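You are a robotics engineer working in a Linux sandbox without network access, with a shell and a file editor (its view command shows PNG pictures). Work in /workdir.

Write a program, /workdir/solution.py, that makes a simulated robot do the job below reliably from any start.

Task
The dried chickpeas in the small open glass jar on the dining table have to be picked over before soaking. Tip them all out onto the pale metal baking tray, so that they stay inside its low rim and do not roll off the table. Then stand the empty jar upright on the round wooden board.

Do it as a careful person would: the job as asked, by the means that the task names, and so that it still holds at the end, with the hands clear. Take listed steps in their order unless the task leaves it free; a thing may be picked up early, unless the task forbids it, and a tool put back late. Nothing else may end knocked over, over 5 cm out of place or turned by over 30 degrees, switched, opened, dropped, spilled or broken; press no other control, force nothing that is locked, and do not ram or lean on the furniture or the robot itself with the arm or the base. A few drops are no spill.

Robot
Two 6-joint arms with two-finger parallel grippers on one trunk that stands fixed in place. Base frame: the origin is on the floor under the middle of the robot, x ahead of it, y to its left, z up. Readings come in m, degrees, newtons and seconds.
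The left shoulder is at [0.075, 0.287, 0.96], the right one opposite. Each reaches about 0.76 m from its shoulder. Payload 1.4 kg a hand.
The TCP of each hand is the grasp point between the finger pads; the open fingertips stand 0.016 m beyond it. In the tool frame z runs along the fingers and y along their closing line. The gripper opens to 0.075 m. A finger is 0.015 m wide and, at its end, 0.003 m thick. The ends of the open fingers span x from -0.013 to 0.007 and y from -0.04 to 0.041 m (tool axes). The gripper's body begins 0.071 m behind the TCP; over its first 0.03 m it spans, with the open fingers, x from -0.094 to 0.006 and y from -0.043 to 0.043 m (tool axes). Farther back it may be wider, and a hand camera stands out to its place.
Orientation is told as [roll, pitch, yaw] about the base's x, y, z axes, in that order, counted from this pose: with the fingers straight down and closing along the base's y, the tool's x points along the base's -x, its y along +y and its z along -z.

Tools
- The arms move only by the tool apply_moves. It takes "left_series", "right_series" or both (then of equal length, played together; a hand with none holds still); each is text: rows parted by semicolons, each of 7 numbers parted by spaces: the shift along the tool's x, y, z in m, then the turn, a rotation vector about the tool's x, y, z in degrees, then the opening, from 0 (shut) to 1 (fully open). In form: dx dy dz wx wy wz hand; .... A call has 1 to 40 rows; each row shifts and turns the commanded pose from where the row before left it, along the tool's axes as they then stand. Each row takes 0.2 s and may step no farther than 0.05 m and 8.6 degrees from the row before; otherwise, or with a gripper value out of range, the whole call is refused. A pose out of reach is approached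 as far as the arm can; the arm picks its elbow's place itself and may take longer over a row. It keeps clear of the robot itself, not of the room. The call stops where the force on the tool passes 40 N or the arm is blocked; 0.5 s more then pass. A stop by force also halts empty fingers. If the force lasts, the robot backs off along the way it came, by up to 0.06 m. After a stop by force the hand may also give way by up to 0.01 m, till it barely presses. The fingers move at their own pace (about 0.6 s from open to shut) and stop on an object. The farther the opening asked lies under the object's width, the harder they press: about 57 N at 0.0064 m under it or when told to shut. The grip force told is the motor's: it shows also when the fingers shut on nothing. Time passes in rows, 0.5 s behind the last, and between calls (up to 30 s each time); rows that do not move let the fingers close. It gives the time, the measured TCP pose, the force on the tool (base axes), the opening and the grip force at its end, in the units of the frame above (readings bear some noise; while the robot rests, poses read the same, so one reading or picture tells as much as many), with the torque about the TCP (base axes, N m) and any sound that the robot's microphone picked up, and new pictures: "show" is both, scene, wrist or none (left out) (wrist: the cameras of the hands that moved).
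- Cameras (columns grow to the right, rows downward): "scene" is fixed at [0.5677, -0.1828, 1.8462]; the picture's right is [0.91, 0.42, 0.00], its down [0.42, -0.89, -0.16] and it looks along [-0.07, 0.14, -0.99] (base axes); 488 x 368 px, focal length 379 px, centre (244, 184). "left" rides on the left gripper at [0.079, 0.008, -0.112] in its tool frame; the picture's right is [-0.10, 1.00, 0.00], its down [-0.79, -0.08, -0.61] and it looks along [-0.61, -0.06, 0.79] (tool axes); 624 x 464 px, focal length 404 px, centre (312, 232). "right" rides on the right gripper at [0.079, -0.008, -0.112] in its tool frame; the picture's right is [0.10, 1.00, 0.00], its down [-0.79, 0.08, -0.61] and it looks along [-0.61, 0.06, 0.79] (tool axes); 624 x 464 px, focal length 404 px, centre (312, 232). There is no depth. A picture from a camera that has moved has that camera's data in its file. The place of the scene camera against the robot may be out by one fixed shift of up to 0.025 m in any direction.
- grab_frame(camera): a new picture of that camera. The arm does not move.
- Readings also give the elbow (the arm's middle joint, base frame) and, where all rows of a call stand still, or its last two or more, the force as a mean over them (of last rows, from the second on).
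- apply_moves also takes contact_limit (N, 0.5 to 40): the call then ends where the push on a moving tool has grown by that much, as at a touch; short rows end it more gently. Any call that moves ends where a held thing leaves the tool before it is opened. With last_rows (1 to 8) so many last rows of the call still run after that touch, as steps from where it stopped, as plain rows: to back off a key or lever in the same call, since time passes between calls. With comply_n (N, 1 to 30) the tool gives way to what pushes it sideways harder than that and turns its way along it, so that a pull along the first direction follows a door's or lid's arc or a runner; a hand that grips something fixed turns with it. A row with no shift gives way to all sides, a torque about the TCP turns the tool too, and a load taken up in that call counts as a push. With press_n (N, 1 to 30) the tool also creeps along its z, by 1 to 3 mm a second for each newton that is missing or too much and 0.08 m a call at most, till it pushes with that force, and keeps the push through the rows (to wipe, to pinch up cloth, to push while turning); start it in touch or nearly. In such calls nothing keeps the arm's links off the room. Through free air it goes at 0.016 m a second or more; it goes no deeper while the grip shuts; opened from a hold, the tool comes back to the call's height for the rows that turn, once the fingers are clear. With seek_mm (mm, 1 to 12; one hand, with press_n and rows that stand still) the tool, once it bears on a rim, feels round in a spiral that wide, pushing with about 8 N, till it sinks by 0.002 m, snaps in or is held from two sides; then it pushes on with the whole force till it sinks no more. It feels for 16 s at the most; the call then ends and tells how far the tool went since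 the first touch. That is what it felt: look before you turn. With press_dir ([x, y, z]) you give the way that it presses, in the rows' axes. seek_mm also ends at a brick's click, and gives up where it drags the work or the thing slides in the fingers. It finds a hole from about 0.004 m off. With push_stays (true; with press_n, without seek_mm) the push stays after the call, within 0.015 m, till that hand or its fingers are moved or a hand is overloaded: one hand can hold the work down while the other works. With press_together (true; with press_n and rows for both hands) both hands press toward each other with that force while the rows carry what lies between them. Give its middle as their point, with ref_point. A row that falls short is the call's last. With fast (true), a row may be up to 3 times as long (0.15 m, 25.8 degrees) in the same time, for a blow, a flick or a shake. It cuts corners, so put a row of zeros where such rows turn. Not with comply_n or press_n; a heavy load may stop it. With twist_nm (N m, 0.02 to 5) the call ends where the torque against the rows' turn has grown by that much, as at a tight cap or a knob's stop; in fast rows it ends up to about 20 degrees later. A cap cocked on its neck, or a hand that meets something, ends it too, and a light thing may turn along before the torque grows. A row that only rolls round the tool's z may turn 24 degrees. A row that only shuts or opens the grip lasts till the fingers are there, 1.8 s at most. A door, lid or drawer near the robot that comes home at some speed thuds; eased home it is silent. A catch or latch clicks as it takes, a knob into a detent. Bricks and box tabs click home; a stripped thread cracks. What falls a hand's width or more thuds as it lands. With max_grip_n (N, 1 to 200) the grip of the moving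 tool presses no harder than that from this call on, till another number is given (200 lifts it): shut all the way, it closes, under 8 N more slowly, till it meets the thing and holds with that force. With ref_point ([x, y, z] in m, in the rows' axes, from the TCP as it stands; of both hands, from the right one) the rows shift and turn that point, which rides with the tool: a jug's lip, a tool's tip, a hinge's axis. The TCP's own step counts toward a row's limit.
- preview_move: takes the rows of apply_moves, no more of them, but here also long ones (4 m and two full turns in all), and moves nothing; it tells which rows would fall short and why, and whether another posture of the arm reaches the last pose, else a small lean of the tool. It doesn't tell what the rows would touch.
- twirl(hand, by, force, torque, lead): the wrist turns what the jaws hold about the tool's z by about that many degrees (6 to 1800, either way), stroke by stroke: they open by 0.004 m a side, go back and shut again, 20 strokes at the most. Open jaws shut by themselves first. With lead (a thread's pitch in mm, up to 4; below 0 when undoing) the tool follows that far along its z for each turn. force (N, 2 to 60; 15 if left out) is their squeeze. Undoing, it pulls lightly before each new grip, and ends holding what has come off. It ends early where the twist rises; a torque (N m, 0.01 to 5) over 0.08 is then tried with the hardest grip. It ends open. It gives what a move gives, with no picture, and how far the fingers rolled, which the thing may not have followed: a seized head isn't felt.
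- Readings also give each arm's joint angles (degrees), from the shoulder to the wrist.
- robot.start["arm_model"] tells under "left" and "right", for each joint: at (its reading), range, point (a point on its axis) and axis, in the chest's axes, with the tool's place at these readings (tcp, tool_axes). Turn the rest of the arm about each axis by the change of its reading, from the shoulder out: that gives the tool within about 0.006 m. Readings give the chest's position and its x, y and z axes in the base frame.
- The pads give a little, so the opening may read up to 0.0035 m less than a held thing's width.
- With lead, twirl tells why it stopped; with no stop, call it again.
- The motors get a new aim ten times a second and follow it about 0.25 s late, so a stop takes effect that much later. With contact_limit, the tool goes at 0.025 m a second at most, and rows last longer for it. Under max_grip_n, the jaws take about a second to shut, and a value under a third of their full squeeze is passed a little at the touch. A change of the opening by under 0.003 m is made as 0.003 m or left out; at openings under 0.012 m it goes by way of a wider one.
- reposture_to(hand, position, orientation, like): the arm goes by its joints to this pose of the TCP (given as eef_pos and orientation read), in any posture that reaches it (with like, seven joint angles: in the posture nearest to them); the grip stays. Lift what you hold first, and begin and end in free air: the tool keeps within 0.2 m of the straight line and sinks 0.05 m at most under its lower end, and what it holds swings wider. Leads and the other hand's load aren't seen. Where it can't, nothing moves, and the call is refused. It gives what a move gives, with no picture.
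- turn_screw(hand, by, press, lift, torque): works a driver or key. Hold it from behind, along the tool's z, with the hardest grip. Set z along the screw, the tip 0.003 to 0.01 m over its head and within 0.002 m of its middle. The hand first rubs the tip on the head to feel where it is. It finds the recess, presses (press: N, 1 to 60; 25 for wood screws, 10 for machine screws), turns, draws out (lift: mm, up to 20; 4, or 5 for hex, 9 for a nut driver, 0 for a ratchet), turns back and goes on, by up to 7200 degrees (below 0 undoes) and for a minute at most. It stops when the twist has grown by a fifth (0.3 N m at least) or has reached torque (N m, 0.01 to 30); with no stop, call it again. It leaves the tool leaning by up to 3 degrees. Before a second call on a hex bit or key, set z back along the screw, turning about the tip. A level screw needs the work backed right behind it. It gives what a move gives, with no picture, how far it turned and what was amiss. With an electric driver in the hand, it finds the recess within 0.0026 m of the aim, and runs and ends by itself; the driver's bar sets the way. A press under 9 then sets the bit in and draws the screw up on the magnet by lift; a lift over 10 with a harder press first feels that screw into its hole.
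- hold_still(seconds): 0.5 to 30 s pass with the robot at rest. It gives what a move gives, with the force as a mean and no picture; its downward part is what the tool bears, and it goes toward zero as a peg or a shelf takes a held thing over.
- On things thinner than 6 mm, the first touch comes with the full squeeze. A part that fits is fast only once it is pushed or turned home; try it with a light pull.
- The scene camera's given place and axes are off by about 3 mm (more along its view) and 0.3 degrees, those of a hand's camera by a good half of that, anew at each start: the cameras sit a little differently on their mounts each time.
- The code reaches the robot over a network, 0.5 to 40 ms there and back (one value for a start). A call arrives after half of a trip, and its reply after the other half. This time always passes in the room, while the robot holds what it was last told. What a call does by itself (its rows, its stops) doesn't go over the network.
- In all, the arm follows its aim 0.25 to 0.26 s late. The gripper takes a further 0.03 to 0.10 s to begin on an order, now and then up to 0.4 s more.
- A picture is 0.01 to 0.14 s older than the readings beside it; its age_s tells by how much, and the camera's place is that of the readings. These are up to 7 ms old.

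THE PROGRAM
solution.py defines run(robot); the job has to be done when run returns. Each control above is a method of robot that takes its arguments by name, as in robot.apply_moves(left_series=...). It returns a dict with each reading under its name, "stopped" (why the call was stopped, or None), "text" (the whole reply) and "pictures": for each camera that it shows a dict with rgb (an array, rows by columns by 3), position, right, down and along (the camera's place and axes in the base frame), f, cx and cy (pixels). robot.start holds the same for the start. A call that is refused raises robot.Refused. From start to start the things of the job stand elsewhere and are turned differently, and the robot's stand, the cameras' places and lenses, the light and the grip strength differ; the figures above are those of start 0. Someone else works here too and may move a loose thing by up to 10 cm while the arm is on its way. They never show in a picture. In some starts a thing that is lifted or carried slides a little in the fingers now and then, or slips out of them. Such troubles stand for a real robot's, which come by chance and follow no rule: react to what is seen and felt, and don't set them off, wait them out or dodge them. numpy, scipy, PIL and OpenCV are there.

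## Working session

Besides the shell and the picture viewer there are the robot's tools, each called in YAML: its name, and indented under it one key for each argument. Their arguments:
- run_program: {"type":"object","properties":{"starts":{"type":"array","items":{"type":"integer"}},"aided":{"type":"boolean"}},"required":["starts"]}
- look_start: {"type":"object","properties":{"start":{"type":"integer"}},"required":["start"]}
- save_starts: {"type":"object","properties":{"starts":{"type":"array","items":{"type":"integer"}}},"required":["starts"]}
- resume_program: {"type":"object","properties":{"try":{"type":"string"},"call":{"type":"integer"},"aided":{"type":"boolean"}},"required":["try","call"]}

Start 0 reads:
clock: 0.0
left_eef_pos: [0.257, 0.0891, 1.0246]
left_orientation: [-0.5, 0.2, -0.2]
left_ft_force: [0.5, 0.3, 0.7]
left_torque: [0.01, 0.0, 0.0]
left_gripper_width: 0.075
left_gripper_force: 0.2
left_joint angles: [41.0, 11.3, 0.0, 82.0, 86.6, 89.5, 40.7]
left_elbow: [0.1141, 0.2529, 1.2191]
right_eef_pos: [0.2819, -0.1734, 1.025]
right_orientation: [0.3, 0.6, 0.6]
right_ft_force: [0.2, 0.1, -0.3]
right_torque: [0.0, -0.01, 0.01]
right_gripper_width: 0.075
right_gripper_force: 0.0
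right_joint angles: [25.3, 6.0, 0.0, 88.1, 86.3, 89.5, 24.7]
right_elbow: [0.103, -0.2801, 1.223]
chest position: [-0.0, 0.0001, 0.9601]
chest axes: [[1.0, -0.0002, 0.0], [0.0002, 1.0, 0.0], [0.0, 0.0, 1.0]]
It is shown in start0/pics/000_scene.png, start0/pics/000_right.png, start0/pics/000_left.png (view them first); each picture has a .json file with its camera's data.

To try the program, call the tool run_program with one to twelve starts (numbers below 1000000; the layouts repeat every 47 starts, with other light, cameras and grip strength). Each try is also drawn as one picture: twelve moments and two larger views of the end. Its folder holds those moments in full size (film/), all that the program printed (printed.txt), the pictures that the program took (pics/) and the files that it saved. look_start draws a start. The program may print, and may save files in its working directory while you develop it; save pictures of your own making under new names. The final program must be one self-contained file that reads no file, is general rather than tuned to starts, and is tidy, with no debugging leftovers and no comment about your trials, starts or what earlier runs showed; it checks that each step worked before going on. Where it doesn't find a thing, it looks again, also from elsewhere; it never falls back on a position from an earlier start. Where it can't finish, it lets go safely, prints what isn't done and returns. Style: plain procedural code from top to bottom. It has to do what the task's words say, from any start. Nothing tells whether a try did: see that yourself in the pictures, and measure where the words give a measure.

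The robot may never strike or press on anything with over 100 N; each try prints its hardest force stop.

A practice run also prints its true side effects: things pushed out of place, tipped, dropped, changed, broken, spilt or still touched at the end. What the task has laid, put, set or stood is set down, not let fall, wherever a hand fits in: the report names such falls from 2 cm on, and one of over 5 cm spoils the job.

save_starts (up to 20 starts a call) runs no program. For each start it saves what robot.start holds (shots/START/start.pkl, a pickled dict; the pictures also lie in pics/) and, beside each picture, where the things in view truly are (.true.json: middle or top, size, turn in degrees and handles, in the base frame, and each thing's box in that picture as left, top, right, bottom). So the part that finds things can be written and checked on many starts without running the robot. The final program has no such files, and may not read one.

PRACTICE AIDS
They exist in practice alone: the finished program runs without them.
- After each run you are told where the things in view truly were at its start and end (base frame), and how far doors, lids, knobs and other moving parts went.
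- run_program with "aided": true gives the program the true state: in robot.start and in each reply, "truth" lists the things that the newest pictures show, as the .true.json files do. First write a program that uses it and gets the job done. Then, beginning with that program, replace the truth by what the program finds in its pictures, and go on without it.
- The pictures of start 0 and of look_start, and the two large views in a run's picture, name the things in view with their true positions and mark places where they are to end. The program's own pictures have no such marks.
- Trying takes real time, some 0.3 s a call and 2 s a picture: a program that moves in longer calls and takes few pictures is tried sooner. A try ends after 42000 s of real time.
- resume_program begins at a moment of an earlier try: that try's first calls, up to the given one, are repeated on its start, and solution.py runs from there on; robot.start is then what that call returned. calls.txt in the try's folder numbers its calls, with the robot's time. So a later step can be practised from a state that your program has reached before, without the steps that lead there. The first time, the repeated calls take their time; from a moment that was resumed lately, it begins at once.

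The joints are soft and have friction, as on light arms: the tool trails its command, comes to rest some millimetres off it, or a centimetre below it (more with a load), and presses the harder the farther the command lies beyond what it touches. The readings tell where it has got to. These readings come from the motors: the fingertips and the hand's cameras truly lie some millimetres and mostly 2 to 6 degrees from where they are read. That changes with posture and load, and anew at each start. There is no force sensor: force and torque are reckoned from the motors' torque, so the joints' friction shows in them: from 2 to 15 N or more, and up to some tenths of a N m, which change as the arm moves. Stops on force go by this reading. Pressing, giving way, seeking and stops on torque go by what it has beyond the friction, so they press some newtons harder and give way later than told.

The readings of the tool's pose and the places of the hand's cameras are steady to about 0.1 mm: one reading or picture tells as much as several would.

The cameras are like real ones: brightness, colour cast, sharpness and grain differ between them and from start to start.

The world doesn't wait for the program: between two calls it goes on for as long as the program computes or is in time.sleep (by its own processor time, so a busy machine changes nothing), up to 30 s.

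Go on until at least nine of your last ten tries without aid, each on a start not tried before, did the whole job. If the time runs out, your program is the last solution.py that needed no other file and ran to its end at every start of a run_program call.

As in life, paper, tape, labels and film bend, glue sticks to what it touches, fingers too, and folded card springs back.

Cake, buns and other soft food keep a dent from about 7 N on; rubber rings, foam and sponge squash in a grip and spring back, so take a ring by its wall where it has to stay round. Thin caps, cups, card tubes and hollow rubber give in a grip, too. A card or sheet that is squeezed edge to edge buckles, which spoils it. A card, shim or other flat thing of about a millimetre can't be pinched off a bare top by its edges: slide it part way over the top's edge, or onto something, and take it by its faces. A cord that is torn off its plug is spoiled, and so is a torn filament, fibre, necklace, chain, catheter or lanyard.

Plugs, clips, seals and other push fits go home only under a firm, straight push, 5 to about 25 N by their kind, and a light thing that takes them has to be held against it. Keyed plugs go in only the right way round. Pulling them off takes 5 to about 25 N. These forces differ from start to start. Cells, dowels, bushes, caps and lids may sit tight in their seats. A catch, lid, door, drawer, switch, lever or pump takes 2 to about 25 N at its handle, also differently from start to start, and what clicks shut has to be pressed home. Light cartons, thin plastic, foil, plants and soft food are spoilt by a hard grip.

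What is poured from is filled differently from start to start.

```bash
cd /workdir; ls -laR . | head -50; cat start0/pics/*.json; nproc; python3 -V
```

```text
.:
total 16
drwxr-xr-x  4 agent agent 4096 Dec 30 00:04 .
drwxr-xr-x 22 root  root  4096 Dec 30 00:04 ..
drwxr-xr-x  2 agent agent 4096 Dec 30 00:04 pics
drwxr-xr-x  3 agent agent 4096 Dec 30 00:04 start0

./pics:
total 8
drwxr-xr-x 2 agent agent 4096 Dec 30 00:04 .
drwxr-xr-x 4 agent agent 4096 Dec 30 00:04 ..

./start0:
total 12
drwxr-xr-x 3 agent agent 4096 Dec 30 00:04 .
drwxr-xr-x 4 agent agent 4096 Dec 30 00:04 ..
drwxr-xr-x 2 agent agent 4096 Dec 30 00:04 pics

./start0/pics:
total 1176
drwxr-xr-x 2 agent agent   4096 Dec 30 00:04 .
drwxr-xr-x 3 agent agent   4096 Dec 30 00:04 ..
-rw-r--r-- 1 agent agent    198 Jan  1  1970 000_left.json
-rw-r--r-- 1 agent agent 389510 Jan  1  1970 000_left.png
-rw-r--r-- 1 agent agent    196 Jan  1  1970 000_right.json
-rw-r--r-- 1 agent agent 483862 Jan  1  1970 000_right.png
-rw-r--r-- 1 agent agent    196 Jan  1  1970 000_scene.json
-rw-r--r-- 1 agent agent 299726 Jan  1  1970 000_scene.png
{"position": [0.1788, 0.0984, 1.138], "right": [0.1002, 0.9949, -0.0087], "down": [0.788, -0.0741, 0.6111], "along": [0.6074, -0.0681, -0.7915], "f": 403.6, "cx": 312.0, "cy": 232.0, "age_s": 0.027}{"position": [0.2034, -0.1826, 1.138], "right": [-0.1084, 0.9941, 0.0055], "down": [0.7914, 0.0829, 0.6056], "along": [0.6016, 0.07, -0.7957], "f": 403.6, "cx": 312.0, "cy": 232.0, "age_s": 0.033}{"position": [0.5677, -0.1828, 1.8462], "right": [0.9063, 0.4225, 0.0], "down": [0.4172, -0.8949, -0.1584], "along": [-0.0669, 0.1436, -0.9874], "f": 379.1, "cx": 244.0, "cy": 184.0, "age_s": 0.1}2
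Python 3.13.15
```

View /workdir/start0/pics/000_scene.png

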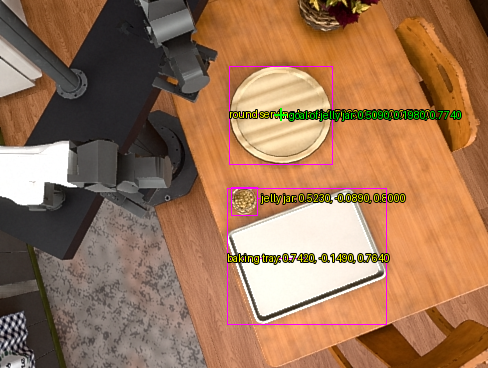

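View /workdir/start0/pics/000_right.png

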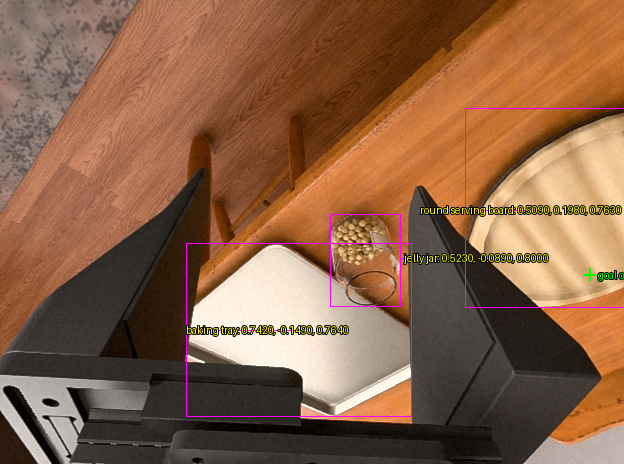

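View /workdir/start0/pics/000_left.png

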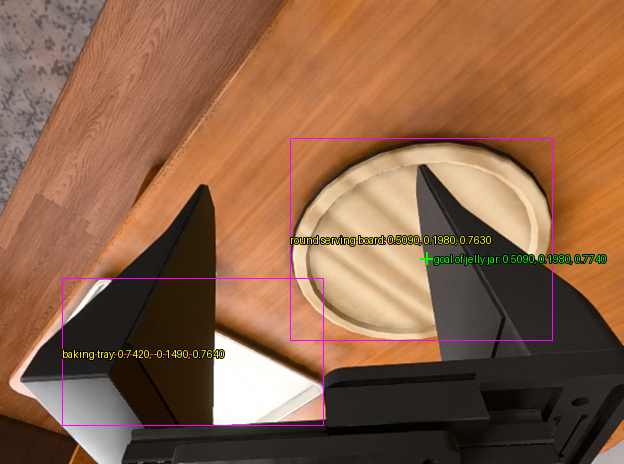

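save_starts:
  starts: [0,1,2,3,4,5,6,7,8,9,10,11,12,13,14,15,16,17,18,19]

```text
shots/0: start.pkl, pics/000_scene.true.json, pics/000_right.true.json, pics/000_left.true.json
shots/1: start.pkl, pics/000_scene.true.json, pics/000_right.true.json, pics/000_left.true.json
shots/2: start.pkl, pics/000_scene.true.json, pics/000_right.true.json, pics/000_left.true.json
shots/3: start.pkl, pics/000_scene.true.json, pics/000_right.true.json, pics/000_left.true.json
shots/4: start.pkl, pics/000_scene.true.json, pics/000_right.true.json, pics/000_left.true.json
shots/5: start.pkl, pics/000_scene.true.json, pics/000_right.true.json, pics/000_left.true.json
shots/6: start.pkl, pics/000_scene.true.json, pics/000_right.true.json, pics/000_left.true.json
shots/7: start.pkl, pics/000_scene.true.json, pics/000_right.true.json, pics/000_left.true.json
shots/8: start.pkl, pics/000_scene.true.json, pics/000_right.true.json, pics/000_left.true.json
shots/9: start.pkl, pics/000_scene.true.json, pics/000_right.true.json, pics/000_left.true.json
shots/10: start.pkl, pics/000_scene.true.json, pics/000_right.true.json, pics/000_left.true.json
shots/11: start.pkl, pics/000_scene.true.json, pics/000_right.true.json, pics/000_left.true.json
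shots/12: start.pkl, pics/000_scene.true.json, pics/000_right.true.json, pics/000_left.true.json
shots/13: start.pkl, pics/000_scene.true.json, pics/000_right.true.json, pics/000_left.true.json
shots/14: start.pkl, pics/000_scene.true.json, pics/000_right.true.json, pics/000_left.true.json
shots/15: start.pkl, pics/000_scene.true.json, pics/000_right.true.json, pics/000_left.true.json
shots/16: start.pkl, pics/000_scene.true.json, pics/000_right.true.json, pics/000_left.true.json
shots/17: start.pkl, pics/000_scene.true.json, pics/000_right.true.json, pics/000_left.true.json
shots/18: start.pkl, pics/000_scene.true.json, pics/000_right.true.json, pics/000_left.true.json
shots/19: start.pkl, pics/000_scene.true.json, pics/000_right.true.json, pics/000_left.true.json
```

```bash
cd /workdir; ls -R shots/0; cat shots/0/pics/*.true.json; python3 -c "
import pickle
d=pickle.load(open('shots/0/start.pkl','rb'))
for k,v in d.items():
    if k=='pictures':
        for c,p in v.items(): print(c,{a:(b if a!='rgb' else b.shape) for a,b in p.items()})
    else: print(k,':',v)
"; pip list 2>/dev/null
```

```text
shots/0:
pics
start.pkl

shots/0/pics:
000_left.json
000_left.png
000_left.true.json
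000_right.json
000_right.png
000_right.true.json
000_scene.json
000_scene.png
000_scene.true.json
{"time_s": 0.0, "things": [{"name": "jelly jar", "centre": [0.523, -0.089, 0.8], "size": [0.072, 0.072, 0.09], "yaw": -144.0, "tilt": 0, "foot_top_z": [0.755, 0.845]}, {"name": "baking tray", "centre": [0.742, -0.149, 0.764], "size": [0.39, 0.27, 0.018], "yaw": 45.0, "tilt": 0, "foot_top_z": [0.755, 0.773], "box": [62, 278, 323, 425]}, {"name": "round serving board", "centre": [0.509, 0.198, 0.763], "size": [0.29, 0.29, 0.016], "yaw": 45.0, "tilt": 0, "foot_top_z": [0.755, 0.771], "box": [290, 138, 552, 340]}]}{"time_s": 0.0, "things": [{"name": "jelly jar", "centre": [0.523, -0.089, 0.8], "size": [0.072, 0.072, 0.09], "yaw": -144.0, "tilt": 0, "foot_top_z": [0.755, 0.845], "box": [330, 214, 400, 306]}, {"name": "baking tray", "centre": [0.742, -0.149, 0.764], "size": [0.39, 0.27, 0.018], "yaw": 45.0, "tilt": 0, "foot_top_z": [0.755, 0.773], "box": [186, 243, 411, 416]}, {"name": "round serving board", "centre": [0.509, 0.198, 0.763], "size": [0.29, 0.29, 0.016], "yaw": 45.0, "tilt": 0, "foot_top_z": [0.755, 0.771], "box": [465, 108, 624, 307]}]}{"time_s": 0.0, "things": [{"name": "jelly jar", "centre": [0.523, -0.089, 0.8], "size": [0.072, 0.072, 0.09], "yaw": -144.0, "tilt": 0, "foot_top_z": [0.755, 0.845], "box": [231, 187, 257, 215]}, {"name": "baking tray", "centre": [0.742, -0.149, 0.764], "size": [0.39, 0.27, 0.018], "yaw": 45.0, "tilt": 0, "foot_top_z": [0.755, 0.773], "box": [227, 188, 386, 324]}, {"name": "round serving board", "centre": [0.509, 0.198, 0.763], "size": [0.29, 0.29, 0.016], "yaw": 45.0, "tilt": 0, "foot_top_z": [0.755, 0.771], "box": [229, 66, 332, 164]}]}stopped : None
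text : clock: 0.0
left_eef_pos: [0.257, 0.0891, 1.0246]
left_orientation: [-0.5, 0.2, -0.2]
left_ft_force: [0.5, 0.3, 0.7]
left_torque: [0.01, 0.0, 0.0]
left_gripper_width: 0.075
left_gripper_force: 0.2
left_joint angles: [41.0, 11.3, 0.0, 82.0, 86.6, 89.5, 40.7]
left_elbow: [0.1141, 0.2529, 1.2191]
right_eef_pos: [0.2819, -0.1734, 1.025]
right_orientation: [0.3, 0.6, 0.6]
right_ft_force: [0.2, 0.1, -0.3]
right_torque: [0.0, -0.01, 0.01]
right_gripper_width: 0.075
right_gripper_force: 0.0
right_joint angles: [25.3, 6.0, 0.0, 88.1, 86.3, 89.5, 24.7]
right_elbow: [0.103, -0.2801, 1.223]
chest position: [-0.0, 0.0001, 0.9601]
chest axes: [[1.0, -0.0002, 0.0], [0.0002, 1.0, 0.0], [0.0, 0.0, 1.0]]
clock : 0.0
left_eef_pos : [0.257, 0.0891, 1.0246]
left_orientation : [-0.5, 0.2, -0.2]
left_ft_force : [0.5, 0.3, 0.7]
left_torque : [0.01, 0.0, 0.0]
left_gripper_width : 0.075
left_gripper_force : 0.2
left_joint angles : [41.0, 11.3, 0.0, 82.0, 86.6, 89.5, 40.7]
left_elbow : [0.1141, 0.2529, 1.2191]
right_eef_pos : [0.2819, -0.1734, 1.025]
right_orientation : [0.3, 0.6, 0.6]
right_ft_force : [0.2, 0.1, -0.3]
right_torque : [0.0, -0.01, 0.01]
right_gripper_width : 0.075
right_gripper_force : 0.0
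right_joint angles : [25.3, 6.0, 0.0, 88.1, 86.3, 89.5, 24.7]
right_elbow : [0.103, -0.2801, 1.223]
chest position : [-0.0, 0.0001, 0.9601]
chest axes : [[1.0, -0.0002, 0.0], [0.0002, 1.0, 0.0], [0.0, 0.0, 1.0]]
scene {'position': array([ 0.5677, -0.1828,  1.8462]), 'right': array([0.9063, 0.4225, 0.    ]), 'down': array([ 0.4172, -0.8949, -0.1584]), 'along': array([-0.0669,  0.1436, -0.9874]), 'f': 379.1, 'cx': 244.0, 'cy': 184.0, 'age_s': 0.1, 'rgb': (368, 488, 3)}
right {'position': array([ 0.2034, -0.1826,  1.138 ]), 'right': array([-0.1084,  0.9941,  0.0055]), 'down': array([0.7914, 0.0829, 0.6056]), 'along': array([ 0.6016,  0.07  , -0.7957]), 'f': 403.6, 'cx': 312.0, 'cy': 232.0, 'age_s': 0.033, 'rgb': (464, 624, 3)}
left {'position': array([0.1788, 0.0984, 1.138 ]), 'right': array([ 0.1002,  0.9949, -0.0087]), 'down': array([ 0.788 , -0.0741,  0.6111]), 'along': array([ 0.6074, -0.0681, -0.7915]), 'f': 403.6, 'cx': 312.0, 'cy': 232.0, 'age_s': 0.027, 'rgb': (464, 624, 3)}
arm_model : {'left': {'at': [40.97, 11.3, 0.0, 81.96, 86.58, 89.51, 40.75], 'range': [[-148.0, 173.0], [-88.0, 118.0], [0.0, 0.0], [2.0, 175.0], [-88.0, 88.0], [2.0, 178.0], [-118.0, 118.0]], 'point': [[0.06, 0.3, -0.0409], [0.0751, 0.2869, 0.0], [0.0751, 0.2869, 0.0], [0.1142, 0.2529, 0.2589], [0.3014, 0.0903, 0.3048], [0.3314, 0.0643, 0.2309], [0.3015, 0.0899, 0.1955]], 'axis': [[0.0, 0.0, -1.0], [0.6557, 0.7551, 0.0], [0.0, 0.0, 0.0], [0.6557, 0.7551, 0.0], [0.6557, 0.7551, 0.0], [0.7551, -0.6557, 0.0028], [0.0035, 0.0083, 1.0]], 'slides': [False, False, False, False, False, False, False], 'tcp': [0.257, 0.089, 0.0647], 'tool_axes': [[-1.0, 0.0039, 0.0035], [0.0039, 1.0, -0.0083], [-0.0035, -0.0083, -1.0]]}, 'right': {'at': [25.26, 6.01, 0.0, 88.11, 86.28, 89.51, 24.69], 'range': [[-148.0, 173.0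], [-88.0, 118.0], [0.0, 0.0], [2.0, 175.0], [-88.0, 88.0], [2.0, 178.0], [-118.0, 118.0]], 'point': [[0.06, -0.3, -0.0409], [0.0781, -0.2914, 0.0], [0.0781, -0.2914, 0.0], [0.1031, -0.2796, 0.2625], [0.328, -0.1735, 0.3048], [0.3632, -0.1569, 0.2305], [0.3272, -0.1736, 0.1955]], 'axis': [[0.0, 0.0, 1.0], [-0.4267, 0.9044, 0.0], [0.0, 0.0, 0.0], [-0.4267, 0.9044, 0.0], [-0.4267, 0.9044, 0.0], [-0.9044, -0.4267, 0.007], [-0.01, 0.0048, -0.9999]], 'slides': [False, False, False, False, False, False, False], 'tcp': [0.2819, -0.1734, 0.0649], 'tool_axes': [[-0.9999, -0.0099, 0.01], [-0.0099, 0.9999, 0.0049], [-0.01, 0.0048, -0.9999]]}}
```

save_starts:
  starts: [20,21,22,23,24,25,26,27,28,29,30,31,32,33,34,35,36,37,38,39]

```text
shots/20: start.pkl, pics/000_scene.true.json, pics/000_right.true.json, pics/000_left.true.json
shots/21: start.pkl, pics/000_scene.true.json, pics/000_right.true.json, pics/000_left.true.json
shots/22: start.pkl, pics/000_scene.true.json, pics/000_right.true.json, pics/000_left.true.json
shots/23: start.pkl, pics/000_scene.true.json, pics/000_right.true.json, pics/000_left.true.json
shots/24: start.pkl, pics/000_scene.true.json, pics/000_right.true.json, pics/000_left.true.json
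shots/25: start.pkl, pics/000_scene.true.json, pics/000_right.true.json, pics/000_left.true.json
shots/26: start.pkl, pics/000_scene.true.json, pics/000_right.true.json, pics/000_left.true.json
shots/27: start.pkl, pics/000_scene.true.json, pics/000_right.true.json, pics/000_left.true.json
shots/28: start.pkl, pics/000_scene.true.json, pics/000_right.true.json, pics/000_left.true.json
shots/29: start.pkl, pics/000_scene.true.json, pics/000_right.true.json, pics/000_left.true.json
shots/30: start.pkl, pics/000_scene.true.json, pics/000_right.true.json, pics/000_left.true.json
shots/31: start.pkl, pics/000_scene.true.json, pics/000_right.true.json, pics/000_left.true.json
shots/32: start.pkl, pics/000_scene.true.json, pics/000_right.true.json, pics/000_left.true.json
shots/33: start.pkl, pics/000_scene.true.json, pics/000_right.true.json, pics/000_left.true.json
shots/34: start.pkl, pics/000_scene.true.json, pics/000_right.true.json, pics/000_left.true.json
shots/35: start.pkl, pics/000_scene.true.json, pics/000_right.true.json, pics/000_left.true.json
shots/36: start.pkl, pics/000_scene.true.json, pics/000_right.true.json, pics/000_left.true.json
shots/37: start.pkl, pics/000_scene.true.json, pics/000_right.true.json, pics/000_left.true.json
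shots/38: start.pkl, pics/000_scene.true.json, pics/000_right.true.json, pics/000_left.true.json
shots/39: start.pkl, pics/000_scene.true.json, pics/000_right.true.json, pics/000_left.true.json
```

```bash
cd /workdir; cat > /tmp/a.py <<'E'
import pickle,json,glob,numpy as np
from PIL import Image
for s in range(40):
    d=pickle.load(open(f'shots/{s}/start.pkl','rb'))
    T={}
    for c in ['scene','left','right']:
        for t in json.load(open(f'shots/{s}/pics/000_{c}.true.json'))['things']: T[t['name']]=t
    print(s,' | '.join(f"{n[:5]} {t['centre']} {t['size']} {t['yaw']}" for n,t in T.items()), np.round(d['pictures']['scene']['position'],2), d['pictures']['scene']['f'],d['pictures']['scene']['rgb'].shape,d['pictures']['left']['f'],d['pictures']['left']['rgb'].shape)
for k in range(0,40,12):
    W=Image.new('RGB',(4*488,3*368))
    for i,s in enumerate(range(k,min(k+12,40))):
        d=pickle.load(open(f'shots/{s}/start.pkl','rb'))
        W.paste(Image.fromarray(d['pictures']['scene']['rgb']).resize((488,368)),(i%4*488,i//4*368))
    W.save(f'/tmp/m{k}.png')
E
python3 /tmp/a.py
```

```text
0 jelly [0.523, -0.089, 0.8] [0.072, 0.072, 0.09] -144.0 | bakin [0.742, -0.149, 0.764] [0.39, 0.27, 0.018] 45.0 | round [0.509, 0.198, 0.763] [0.29, 0.29, 0.016] 45.0 [ 0.57 -0.18  1.85] 379.1 (368, 488, 3) 403.6 (464, 624, 3)
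1 jelly [0.283, 0.061, 0.8] [0.072, 0.072, 0.09] 63.0 | bakin [0.672, -0.078, 0.764] [0.39, 0.27, 0.018] 45.0 | round [0.438, 0.269, 0.763] [0.29, 0.29, 0.016] 45.0 [ 0.3  -0.06  2.22] 505.5 (368, 488, 3) 403.6 (464, 624, 3)
2 jelly [0.372, -0.043, 0.8] [0.072, 0.072, 0.09] -115.0 | bakin [0.636, -0.113, 0.764] [0.39, 0.27, 0.018] 45.0 | round [0.403, 0.233, 0.763] [0.29, 0.29, 0.016] 45.0 [0.76 0.19 1.78] 431.3 (368, 488, 3) 403.6 (464, 624, 3)
3 jelly [0.368, 0.033, 0.8] [0.072, 0.072, 0.09] 111.0 | bakin [0.707, -0.113, 0.764] [0.39, 0.27, 0.018] 45.0 | round [0.474, 0.233, 0.763] [0.29, 0.29, 0.016] 45.0 [ 0.45 -0.24  1.84] 418.6 (368, 488, 3) 403.6 (464, 624, 3)
4 jelly [0.371, -0.035, 0.8] [0.072, 0.072, 0.09] -27.0 | bakin [0.672, -0.149, 0.764] [0.39, 0.27, 0.018] 45.0 | round [0.438, 0.198, 0.763] [0.29, 0.29, 0.016] 45.0 [0.68 0.08 1.83] 427.8 (368, 488, 3) 403.6 (464, 624, 3)Traceback (most recent call last):
  File "/tmp/a.py", line 8, in <module>
    print(s,' | '.join(f"{n[:5]} {t['centre']} {t['size']} {t['yaw']}" for n,t in T.items()), np.round(d['pictures']['scene']['position'],2), d['pictures']['scene']['f'],d['pictures']['scene']['rgb'].shape,d['pictures']['left']['f'],d['pictures']['left']['rgb'].shape)
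            ~~~~~~~~~~^^^^^^^^^^^^^^^^^^^^^^^^^^^^^^^^^^^^^^^^^^^^^^^^^^^^^^^^^^^^^^^^^^^^^^
  File "/tmp/a.py", line 8, in <genexpr>
    print(s,' | '.join(f"{n[:5]} {t['centre']} {t['size']} {t['yaw']}" for n,t in T.items()), np.round(d['pictures']['scene']['position'],2), d['pictures']['scene']['f'],d['pictures']['scene']['rgb'].shape,d['pictures']['left']['f'],d['pictures']['left']['rgb'].shape)
                                                ~^^^^^^^^
KeyError: 'size'
```

```bash
cd /workdir; cat shots/5/pics/*.true.json; echo; sed -i "s/{t\['size'\]} {t\['yaw'\]}/{t.get('size')} {t.get('yaw')}/" /tmp/a.py; python3 /tmp/a.py
```

```text
{"time_s": 0.0, "things": [{"name": "jelly jar", "centre": [0.359, 0.034, 0.8], "size": [0.072, 0.072, 0.09], "yaw": -176.0, "tilt": 0, "foot_top_z": [0.755, 0.845], "box": [114, 95, 214, 203]}, {"name": "baking tray", "centre": [0.707, -0.113, 0.764], "size": [0.39, 0.27, 0.018], "yaw": 45.0, "tilt": 0, "foot_top_z": [0.755, 0.773], "box": [0, 252, 298, 429]}, {"name": "round serving board", "centre": [0.474, 0.233, 0.763], "size": [0.29, 0.29, 0.016], "yaw": 45.0, "tilt": 0, "foot_top_z": [0.755, 0.771], "box": [242, 71, 524, 313]}, {"name": "far table leaf", "centre": [0.378, 0.435, 0.72], "handles": [[0.23, 0.583, 0.72]], "moves": "slides", "axis": [-0.71, 0.71, 0.0], "now": 0.0, "shut_open": [0.0, 0.3]}]}{"time_s": 0.0, "things": [{"name": "jelly jar", "centre": [0.359, 0.034, 0.8], "size": [0.072, 0.072, 0.09], "yaw": -176.0, "tilt": 0, "foot_top_z": [0.755, 0.845], "box": [411, 128, 505, 234]}, {"name": "baking tray", "centre": [0.707, -0.113, 0.764], "size": [0.39, 0.27, 0.018], "yaw": 45.0, "tilt": 0, "foot_top_z": [0.755, 0.773], "box": [181, 242, 405, 417]}, {"name": "round serving board", "centre": [0.474, 0.233, 0.763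], "size": [0.29, 0.29, 0.016], "yaw": 45.0, "tilt": 0, "foot_top_z": [0.755, 0.771], "box": [465, 152, 624, 353]}, {"name": "far table leaf", "centre": [0.378, 0.435, 0.72], "handles": [[0.23, 0.583, 0.72]], "moves": "slides", "axis": [-0.71, 0.71, 0.0], "now": 0.0, "shut_open": [0.0, 0.3], "box": [459, 0, 553, 67]}]}{"time_s": 0.0, "things": [{"name": "jelly jar", "centre": [0.359, 0.034, 0.8], "size": [0.072, 0.072, 0.09], "yaw": -176.0, "tilt": 0, "foot_top_z": [0.755, 0.845], "box": [274, 168, 306, 203]}, {"name": "baking tray", "centre": [0.707, -0.113, 0.764], "size": [0.39, 0.27, 0.018], "yaw": 45.0, "tilt": 0, "foot_top_z": [0.755, 0.773], "box": [93, 179, 215, 354]}, {"name": "round serving board", "centre": [0.474, 0.233, 0.763], "size": [0.29, 0.29, 0.016], "yaw": 45.0, "tilt": 0, "foot_top_z": [0.755, 0.771], "box": [262, 212, 392, 343]}, {"name": "far table leaf", "centre": [0.378, 0.435, 0.72], "handles": [[0.23, 0.583, 0.72]], "moves": "slides", "axis": [-0.71, 0.71, 0.0], "now": 0.0, "shut_open": [0.0, 0.3]}]}
0 jelly [0.523, -0.089, 0.8] [0.072, 0.072, 0.09] -144.0 | bakin [0.742, -0.149, 0.764] [0.39, 0.27, 0.018] 45.0 | round [0.509, 0.198, 0.763] [0.29, 0.29, 0.016] 45.0 [ 0.57 -0.18  1.85] 379.1 (368, 488, 3) 403.6 (464, 624, 3)
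1 jelly [0.283, 0.061, 0.8] [0.072, 0.072, 0.09] 63.0 | bakin [0.672, -0.078, 0.764] [0.39, 0.27, 0.018] 45.0 | round [0.438, 0.269, 0.763] [0.29, 0.29, 0.016] 45.0 [ 0.3  -0.06  2.22] 505.5 (368, 488, 3) 403.6 (464, 624, 3)
2 jelly [0.372, -0.043, 0.8] [0.072, 0.072, 0.09] -115.0 | bakin [0.636, -0.113, 0.764] [0.39, 0.27, 0.018] 45.0 | round [0.403, 0.233, 0.763] [0.29, 0.29, 0.016] 45.0 [0.76 0.19 1.78] 431.3 (368, 488, 3) 403.6 (464, 624, 3)
3 jelly [0.368, 0.033, 0.8] [0.072, 0.072, 0.09] 111.0 | bakin [0.707, -0.113, 0.764] [0.39, 0.27, 0.018] 45.0 | round [0.474, 0.233, 0.763] [0.29, 0.29, 0.016] 45.0 [ 0.45 -0.24  1.84] 418.6 (368, 488, 3) 403.6 (464, 624, 3)
4 jelly [0.371, -0.035, 0.8] [0.072, 0.072, 0.09] -27.0 | bakin [0.672, -0.149, 0.764] [0.39, 0.27, 0.018] 45.0 | round [0.438, 0.198, 0.763] [0.29, 0.29, 0.016] 45.0 [0.68 0.08 1.83] 427.8 (368, 488, 3) 403.6 (464, 624, 3)
5 jelly [0.359, 0.034, 0.8] [0.072, 0.072, 0.09] -176.0 | bakin [0.707, -0.113, 0.764] [0.39, 0.27, 0.018] 45.0 | round [0.474, 0.233, 0.763] [0.29, 0.29, 0.016] 45.0 | far t [0.378, 0.435, 0.72] None None [0.67 0.14 1.84] 446.7 (368, 488, 3) 403.6 (464, 624, 3)
6 jelly [0.407, 0.014, 0.8] [0.072, 0.072, 0.09] 101.0 | bakin [0.742, -0.078, 0.764] [0.39, 0.27, 0.018] 45.0 | round [0.509, 0.269, 0.763] [0.29, 0.29, 0.016] 45.0 [ 0.5  -0.04  1.88] 387.4 (368, 488, 3) 403.6 (464, 624, 3)
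7 jelly [0.443, -0.059, 0.8] [0.072, 0.072, 0.09] 79.0 | bakin [0.707, -0.113, 0.764] [0.39, 0.27, 0.018] 45.0 | round [0.474, 0.233, 0.763] [0.29, 0.29, 0.016] 45.0 [ 0.39 -0.02  1.94] 422.3 (368, 488, 3) 403.6 (464, 624, 3)
8 jelly [0.391, -0.101, 0.8] [0.072, 0.072, 0.09] -156.0 | bakin [0.672, -0.149, 0.764] [0.39, 0.27, 0.018] 45.0 | round [0.438, 0.198, 0.763] [0.29, 0.29, 0.016] 45.0 [0.46 0.33 1.78] 393.0 (368, 488, 3) 403.6 (464, 624, 3)
9 jelly [0.324, 0.055, 0.8] [0.072, 0.072, 0.09] -144.0 | bakin [0.707, -0.113, 0.764] [0.39, 0.27, 0.018] 45.0 | round [0.474, 0.233, 0.763] [0.29, 0.29, 0.016] 45.0 | far t [0.378, 0.435, 0.72] None None [0.41 0.01 1.87] 355.0 (368, 488, 3) 403.6 (464, 624, 3)
10 jelly [0.484, -0.07, 0.8] [0.072, 0.072, 0.09] -56.0 | bakin [0.778, -0.113, 0.764] [0.39, 0.27, 0.018] 45.0 | round [0.441, 0.183, 0.763] [0.29, 0.29, 0.016] -132.0 [ 0.75 -0.17  1.8 ] 425.2 (368, 488, 3) 403.6 (464, 624, 3)
11 jelly [0.379, 0.025, 0.8] [0.072, 0.072, 0.09] 37.0 | bakin [0.707, -0.113, 0.764] [0.39, 0.27, 0.018] 45.0 | round [0.474, 0.233, 0.763] [0.29, 0.29, 0.016] 45.0 | far t [0.378, 0.435, 0.72] None None [ 0.57 -0.19  1.84] 380.0 (368, 488, 3) 403.6 (464, 624, 3)
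12 jelly [0.514, 0.03, 0.8] [0.072, 0.072, 0.09] -41.0 | bakin [0.672, -0.078, 0.764] [0.39, 0.27, 0.018] 45.0 | round [0.438, 0.269, 0.763] [0.29, 0.29, 0.016] 45.0 [0.69 0.21 1.82] 505.5 (368, 488, 3) 403.6 (464, 624, 3)
13 jelly [0.389, 0.133, 0.8] [0.072, 0.072, 0.09] -86.0 | bakin [0.57, -0.23, 0.764] [0.39, 0.27, 0.018] 0.0 | round [0.65, 0.18, 0.763] [0.29, 0.29, 0.016] 0.0 [ 0.5  -0.2   1.88] 447.2 (368, 488, 3) 403.6 (464, 624, 3)
14 jelly [0.573, -0.041, 0.8] [0.072, 0.072, 0.09] 65.0 | bakin [0.742, -0.149, 0.764] [0.39, 0.27, 0.018] 45.0 | round [0.509, 0.198, 0.763] [0.29, 0.29, 0.016] 45.0 [ 0.63 -0.08  1.85] 339.9 (368, 488, 3) 403.6 (464, 624, 3)
15 jelly [0.424, -0.068, 0.8] [0.072, 0.072, 0.09] 156.0 | bakin [0.707, -0.113, 0.764] [0.39, 0.27, 0.018] 45.0 | round [0.474, 0.233, 0.763] [0.29, 0.29, 0.016] 45.0 [0.72 0.08 1.84] 424.3 (368, 488, 3) 403.6 (464, 624, 3)
16 jelly [0.385, 0.062, 0.8] [0.072, 0.072, 0.09] -71.0 | bakin [0.742, -0.078, 0.764] [0.39, 0.27, 0.018] 45.0 | round [0.509, 0.269, 0.763] [0.29, 0.29, 0.016] 45.0 [ 0.41 -0.31  1.82] 457.8 (368, 488, 3) 403.6 (464, 624, 3)
17 jelly [0.419, -0.02, 0.8] [0.072, 0.072, 0.09] -122.0 | bakin [0.742, -0.149, 0.764] [0.39, 0.27, 0.018] 45.0 | round [0.509, 0.198, 0.763] [0.29, 0.29, 0.016] 45.0 | far t [0.414, 0.399, 0.72] None None [0.72 0.08 1.83] 422.7 (368, 488, 3) 403.6 (464, 624, 3)
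18 jelly [0.554, 0.089, 0.8] [0.072, 0.072, 0.09] -146.0 | bakin [0.707, -0.042, 0.764] [0.39, 0.27, 0.018] 45.0 | round [0.474, 0.304, 0.763] [0.29, 0.29, 0.016] 45.0 [ 0.5  -0.23  1.85] 444.6 (368, 488, 3) 403.6 (464, 624, 3)
19 jelly [0.357, 0.08, 0.8] [0.072, 0.072, 0.09] 175.0 | bakin [0.707, -0.042, 0.764] [0.39, 0.27, 0.018] 45.0 | round [0.474, 0.304, 0.763] [0.29, 0.29, 0.016] 45.0 [ 0.68 -0.12  1.86] 411.4 (368, 488, 3) 403.6 (464, 624, 3)
20 jelly [0.229, -0.196, 0.8] [0.072, 0.072, 0.09] -144.0 | bakin [0.37, -0.58, 0.764] [0.39, 0.27, 0.018] 0.0 | round [0.45, -0.17, 0.763] [0.29, 0.29, 0.016] 0.0 [ 0.19 -0.24  1.94] 407.2 (368, 488, 3) 403.6 (464, 624, 3)
21 jelly [0.356, 0.076, 0.8] [0.072, 0.072, 0.09] 156.0 | bakin [0.707, -0.043, 0.764] [0.39, 0.27, 0.018] 45.0 | round [0.474, 0.304, 0.763] [0.29, 0.29, 0.016] 45.0 | far t [0.378, 0.506, 0.72] None None [ 0.59 -0.21  1.84] 402.5 (368, 488, 3) 403.6 (464, 624, 3)
22 jelly [0.464, -0.085, 0.8] [0.072, 0.072, 0.09] 45.0 | bakin [0.742, -0.149, 0.764] [0.39, 0.27, 0.018] 45.0 | round [0.509, 0.198, 0.763] [0.29, 0.29, 0.016] 45.0 [ 0.21 -0.4   1.86] 505.5 (368, 488, 3) 403.6 (464, 624, 3)
23 jelly [0.455, -0.093, 0.8] [0.072, 0.072, 0.09] 175.0 | bakin [0.742, -0.149, 0.764] [0.39, 0.27, 0.018] 45.0 | round [0.509, 0.198, 0.763] [0.29, 0.29, 0.016] 45.0 [0.49 0.33 1.78] 350.8 (368, 488, 3) 403.6 (464, 624, 3)
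24 jelly [0.392, 0.068, 0.8] [0.072, 0.072, 0.09] -154.0 | bakin [0.742, -0.078, 0.764] [0.39, 0.27, 0.018] 45.0 | round [0.509, 0.269, 0.763] [0.29, 0.29, 0.016] 45.0 [ 0.77 -0.09  1.84] 377.5 (368, 488, 3) 403.6 (464, 624, 3)
25 jelly [0.383, -0.012, 0.8] [0.072, 0.072, 0.09] 103.0 | bakin [0.707, -0.113, 0.764] [0.39, 0.27, 0.018] 45.0 | round [0.474, 0.233, 0.763] [0.29, 0.29, 0.016] 45.0 | far t [0.378, 0.435, 0.72] None None [0.79 0.14 1.81] 408.8 (368, 488, 3) 403.6 (464, 624, 3)
26 jelly [0.396, 0.0, 0.8] [0.072, 0.072, 0.09] 61.0 | bakin [0.707, -0.113, 0.764] [0.39, 0.27, 0.018] 45.0 | round [0.474, 0.233, 0.763] [0.29, 0.29, 0.016] 45.0 [ 0.59 -0.    1.86] 415.0 (368, 488, 3) 403.6 (464, 624, 3)
27 jelly [0.464, -0.076, 0.8] [0.072, 0.072, 0.09] -42.0 | bakin [0.742, -0.149, 0.764] [0.39, 0.27, 0.018] 45.0 | round [0.509, 0.198, 0.763] [0.29, 0.29, 0.016] 45.0 [ 0.78 -0.21  1.88] 410.0 (368, 488, 3) 403.6 (464, 624, 3)
28 jelly [0.575, -0.032, 0.8] [0.072, 0.072, 0.09] -47.0 | bakin [0.742, -0.149, 0.764] [0.39, 0.27, 0.018] 45.0 | round [0.509, 0.198, 0.763] [0.29, 0.29, 0.016] 45.0 | far t [0.414, 0.399, 0.72] None None [0.76 0.4  2.11] 505.5 (368, 488, 3) 403.6 (464, 624, 3)
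29 jelly [0.372, -0.021, 0.8] [0.072, 0.072, 0.09] -22.0 | bakin [0.742, -0.149, 0.764] [0.39, 0.27, 0.018] 45.0 | round [0.509, 0.198, 0.763] [0.29, 0.29, 0.016] 45.0 | far t [0.414, 0.399, 0.72] None None [ 0.78 -0.15  1.83] 373.6 (368, 488, 3) 403.6 (464, 624, 3)
30 jelly [0.474, -0.011, 0.8] [0.072, 0.072, 0.09] -89.0 | bakin [0.742, -0.078, 0.764] [0.39, 0.27, 0.018] 45.0 | round [0.509, 0.269, 0.763] [0.29, 0.29, 0.016] 45.0 [ 0.25 -0.31  1.89] 505.5 (368, 488, 3) 403.6 (464, 624, 3)
31 jelly [0.339, -0.042, 0.8] [0.072, 0.072, 0.09] -11.0 | bakin [0.672, -0.149, 0.764] [0.39, 0.27, 0.018] 45.0 | round [0.438, 0.198, 0.763] [0.29, 0.29, 0.016] 45.0 | far t [0.343, 0.399, 0.72] None None | wicke [0.436, 0.583, 0.919] [0.279, 0.299, 0.328] 45.0 [ 0.55 -0.26  1.83] 368.9 (368, 488, 3) 403.6 (464, 624, 3)
32 jelly [0.346, -0.055, 0.8] [0.072, 0.072, 0.09] 8.0 | bakin [0.672, -0.149, 0.764] [0.39, 0.27, 0.018] 45.0 | round [0.438, 0.198, 0.763] [0.29, 0.29, 0.016] 45.0 | far t [0.343, 0.399, 0.72] None None [ 0.66 -0.09  1.84] 403.3 (368, 488, 3) 403.6 (464, 624, 3)
33 jelly [0.315, 0.043, 0.8] [0.072, 0.072, 0.09] 44.0 | bakin [0.707, -0.113, 0.764] [0.39, 0.27, 0.018] 45.0 | round [0.474, 0.233, 0.763] [0.29, 0.29, 0.016] 45.0 | far t [0.378, 0.435, 0.72] None None [ 0.87 -0.09  1.8 ] 388.8 (368, 488, 3) 403.6 (464, 624, 3)
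34 jelly [0.379, -0.024, 0.8] [0.072, 0.072, 0.09] 0.0 | bakin [0.707, -0.113, 0.764] [0.39, 0.27, 0.018] 45.0 | round [0.474, 0.233, 0.763] [0.29, 0.29, 0.016] 45.0 | far t [0.378, 0.435, 0.72] None None [ 0.82 -0.03  1.81] 437.9 (368, 488, 3) 403.6 (464, 624, 3)
35 jelly [0.463, 0.025, 0.8] [0.072, 0.072, 0.09] 110.0 | bakin [0.707, -0.043, 0.764] [0.39, 0.27, 0.018] 45.0 | round [0.474, 0.304, 0.763] [0.29, 0.29, 0.016] 45.0 [0.7  0.14 1.85] 455.7 (368, 488, 3) 403.6 (464, 624, 3)
36 jelly [0.322, -0.044, 0.8] [0.072, 0.072, 0.09] 125.0 | bakin [0.672, -0.149, 0.764] [0.39, 0.27, 0.018] 45.0 | round [0.438, 0.198, 0.763] [0.29, 0.29, 0.016] 45.0 | far t [0.343, 0.399, 0.72] None None [0.77 0.09 1.8 ] 397.8 (368, 488, 3) 403.6 (464, 624, 3)
37 jelly [0.42, -0.033, 0.8] [0.072, 0.072, 0.09] 129.0 | bakin [0.742, -0.148, 0.764] [0.39, 0.27, 0.018] 45.0 | round [0.509, 0.198, 0.763] [0.29, 0.29, 0.016] 45.0 | far t [0.414, 0.4, 0.72] None None [ 0.45 -0.3   1.81] 437.6 (368, 488, 3) 403.6 (464, 624, 3)
38 jelly [0.411, -0.023, 0.8] [0.072, 0.072, 0.09] 160.0 | bakin [0.672, -0.078, 0.764] [0.39, 0.27, 0.018] 45.0 | round [0.438, 0.269, 0.763] [0.29, 0.29, 0.016] 45.0 [ 0.48 -0.14  1.93] 427.1 (368, 488, 3) 403.6 (464, 624, 3)
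39 jelly [0.344, 0.003, 0.8] [0.072, 0.072, 0.09] -21.0 | bakin [0.707, -0.113, 0.764] [0.39, 0.27, 0.018] 45.0 | round [0.474, 0.233, 0.763] [0.29, 0.29, 0.016] 45.0 | far t [0.378, 0.435, 0.72] None None [0.24 0.17 1.82] 395.9 (368, 488, 3) 403.6 (464, 624, 3)
```

save_starts:
  starts: [40,41,42,43,44,45,46,47,48,49,50,60,67,107,114,154,161,201,208,57]

```text
shots/40: start.pkl, pics/000_scene.true.json, pics/000_right.true.json, pics/000_left.true.json
shots/41: start.pkl, pics/000_scene.true.json, pics/000_right.true.json, pics/000_left.true.json
shots/42: start.pkl, pics/000_scene.true.json, pics/000_right.true.json, pics/000_left.true.json
shots/43: start.pkl, pics/000_scene.true.json, pics/000_right.true.json, pics/000_left.true.json
shots/44: start.pkl, pics/000_scene.true.json, pics/000_right.true.json, pics/000_left.true.json
shots/45: start.pkl, pics/000_scene.true.json, pics/000_right.true.json, pics/000_left.true.json
shots/46: start.pkl, pics/000_scene.true.json, pics/000_right.true.json, pics/000_left.true.json
shots/47: start.pkl, pics/000_scene.true.json, pics/000_right.true.json, pics/000_left.true.json
shots/48: start.pkl, pics/000_scene.true.json, pics/000_right.true.json, pics/000_left.true.json
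shots/49: start.pkl, pics/000_scene.true.json, pics/000_right.true.json, pics/000_left.true.json
shots/50: start.pkl, pics/000_scene.true.json, pics/000_right.true.json, pics/000_left.true.json
shots/60: start.pkl, pics/000_scene.true.json, pics/000_right.true.json, pics/000_left.true.json
shots/67: start.pkl, pics/000_scene.true.json, pics/000_right.true.json, pics/000_left.true.json
shots/107: start.pkl, pics/000_scene.true.json, pics/000_right.true.json, pics/000_left.true.json
shots/114: start.pkl, pics/000_scene.true.json, pics/000_right.true.json, pics/000_left.true.json
shots/154: start.pkl, pics/000_scene.true.json, pics/000_right.true.json, pics/000_left.true.json
shots/161: start.pkl, pics/000_scene.true.json, pics/000_right.true.json, pics/000_left.true.json
shots/201: start.pkl, pics/000_scene.true.json, pics/000_right.true.json, pics/000_left.true.json
shots/208: start.pkl, pics/000_scene.true.json, pics/000_right.true.json, pics/000_left.true.json
shots/57: start.pkl, pics/000_scene.true.json, pics/000_right.true.json, pics/000_left.true.json
```

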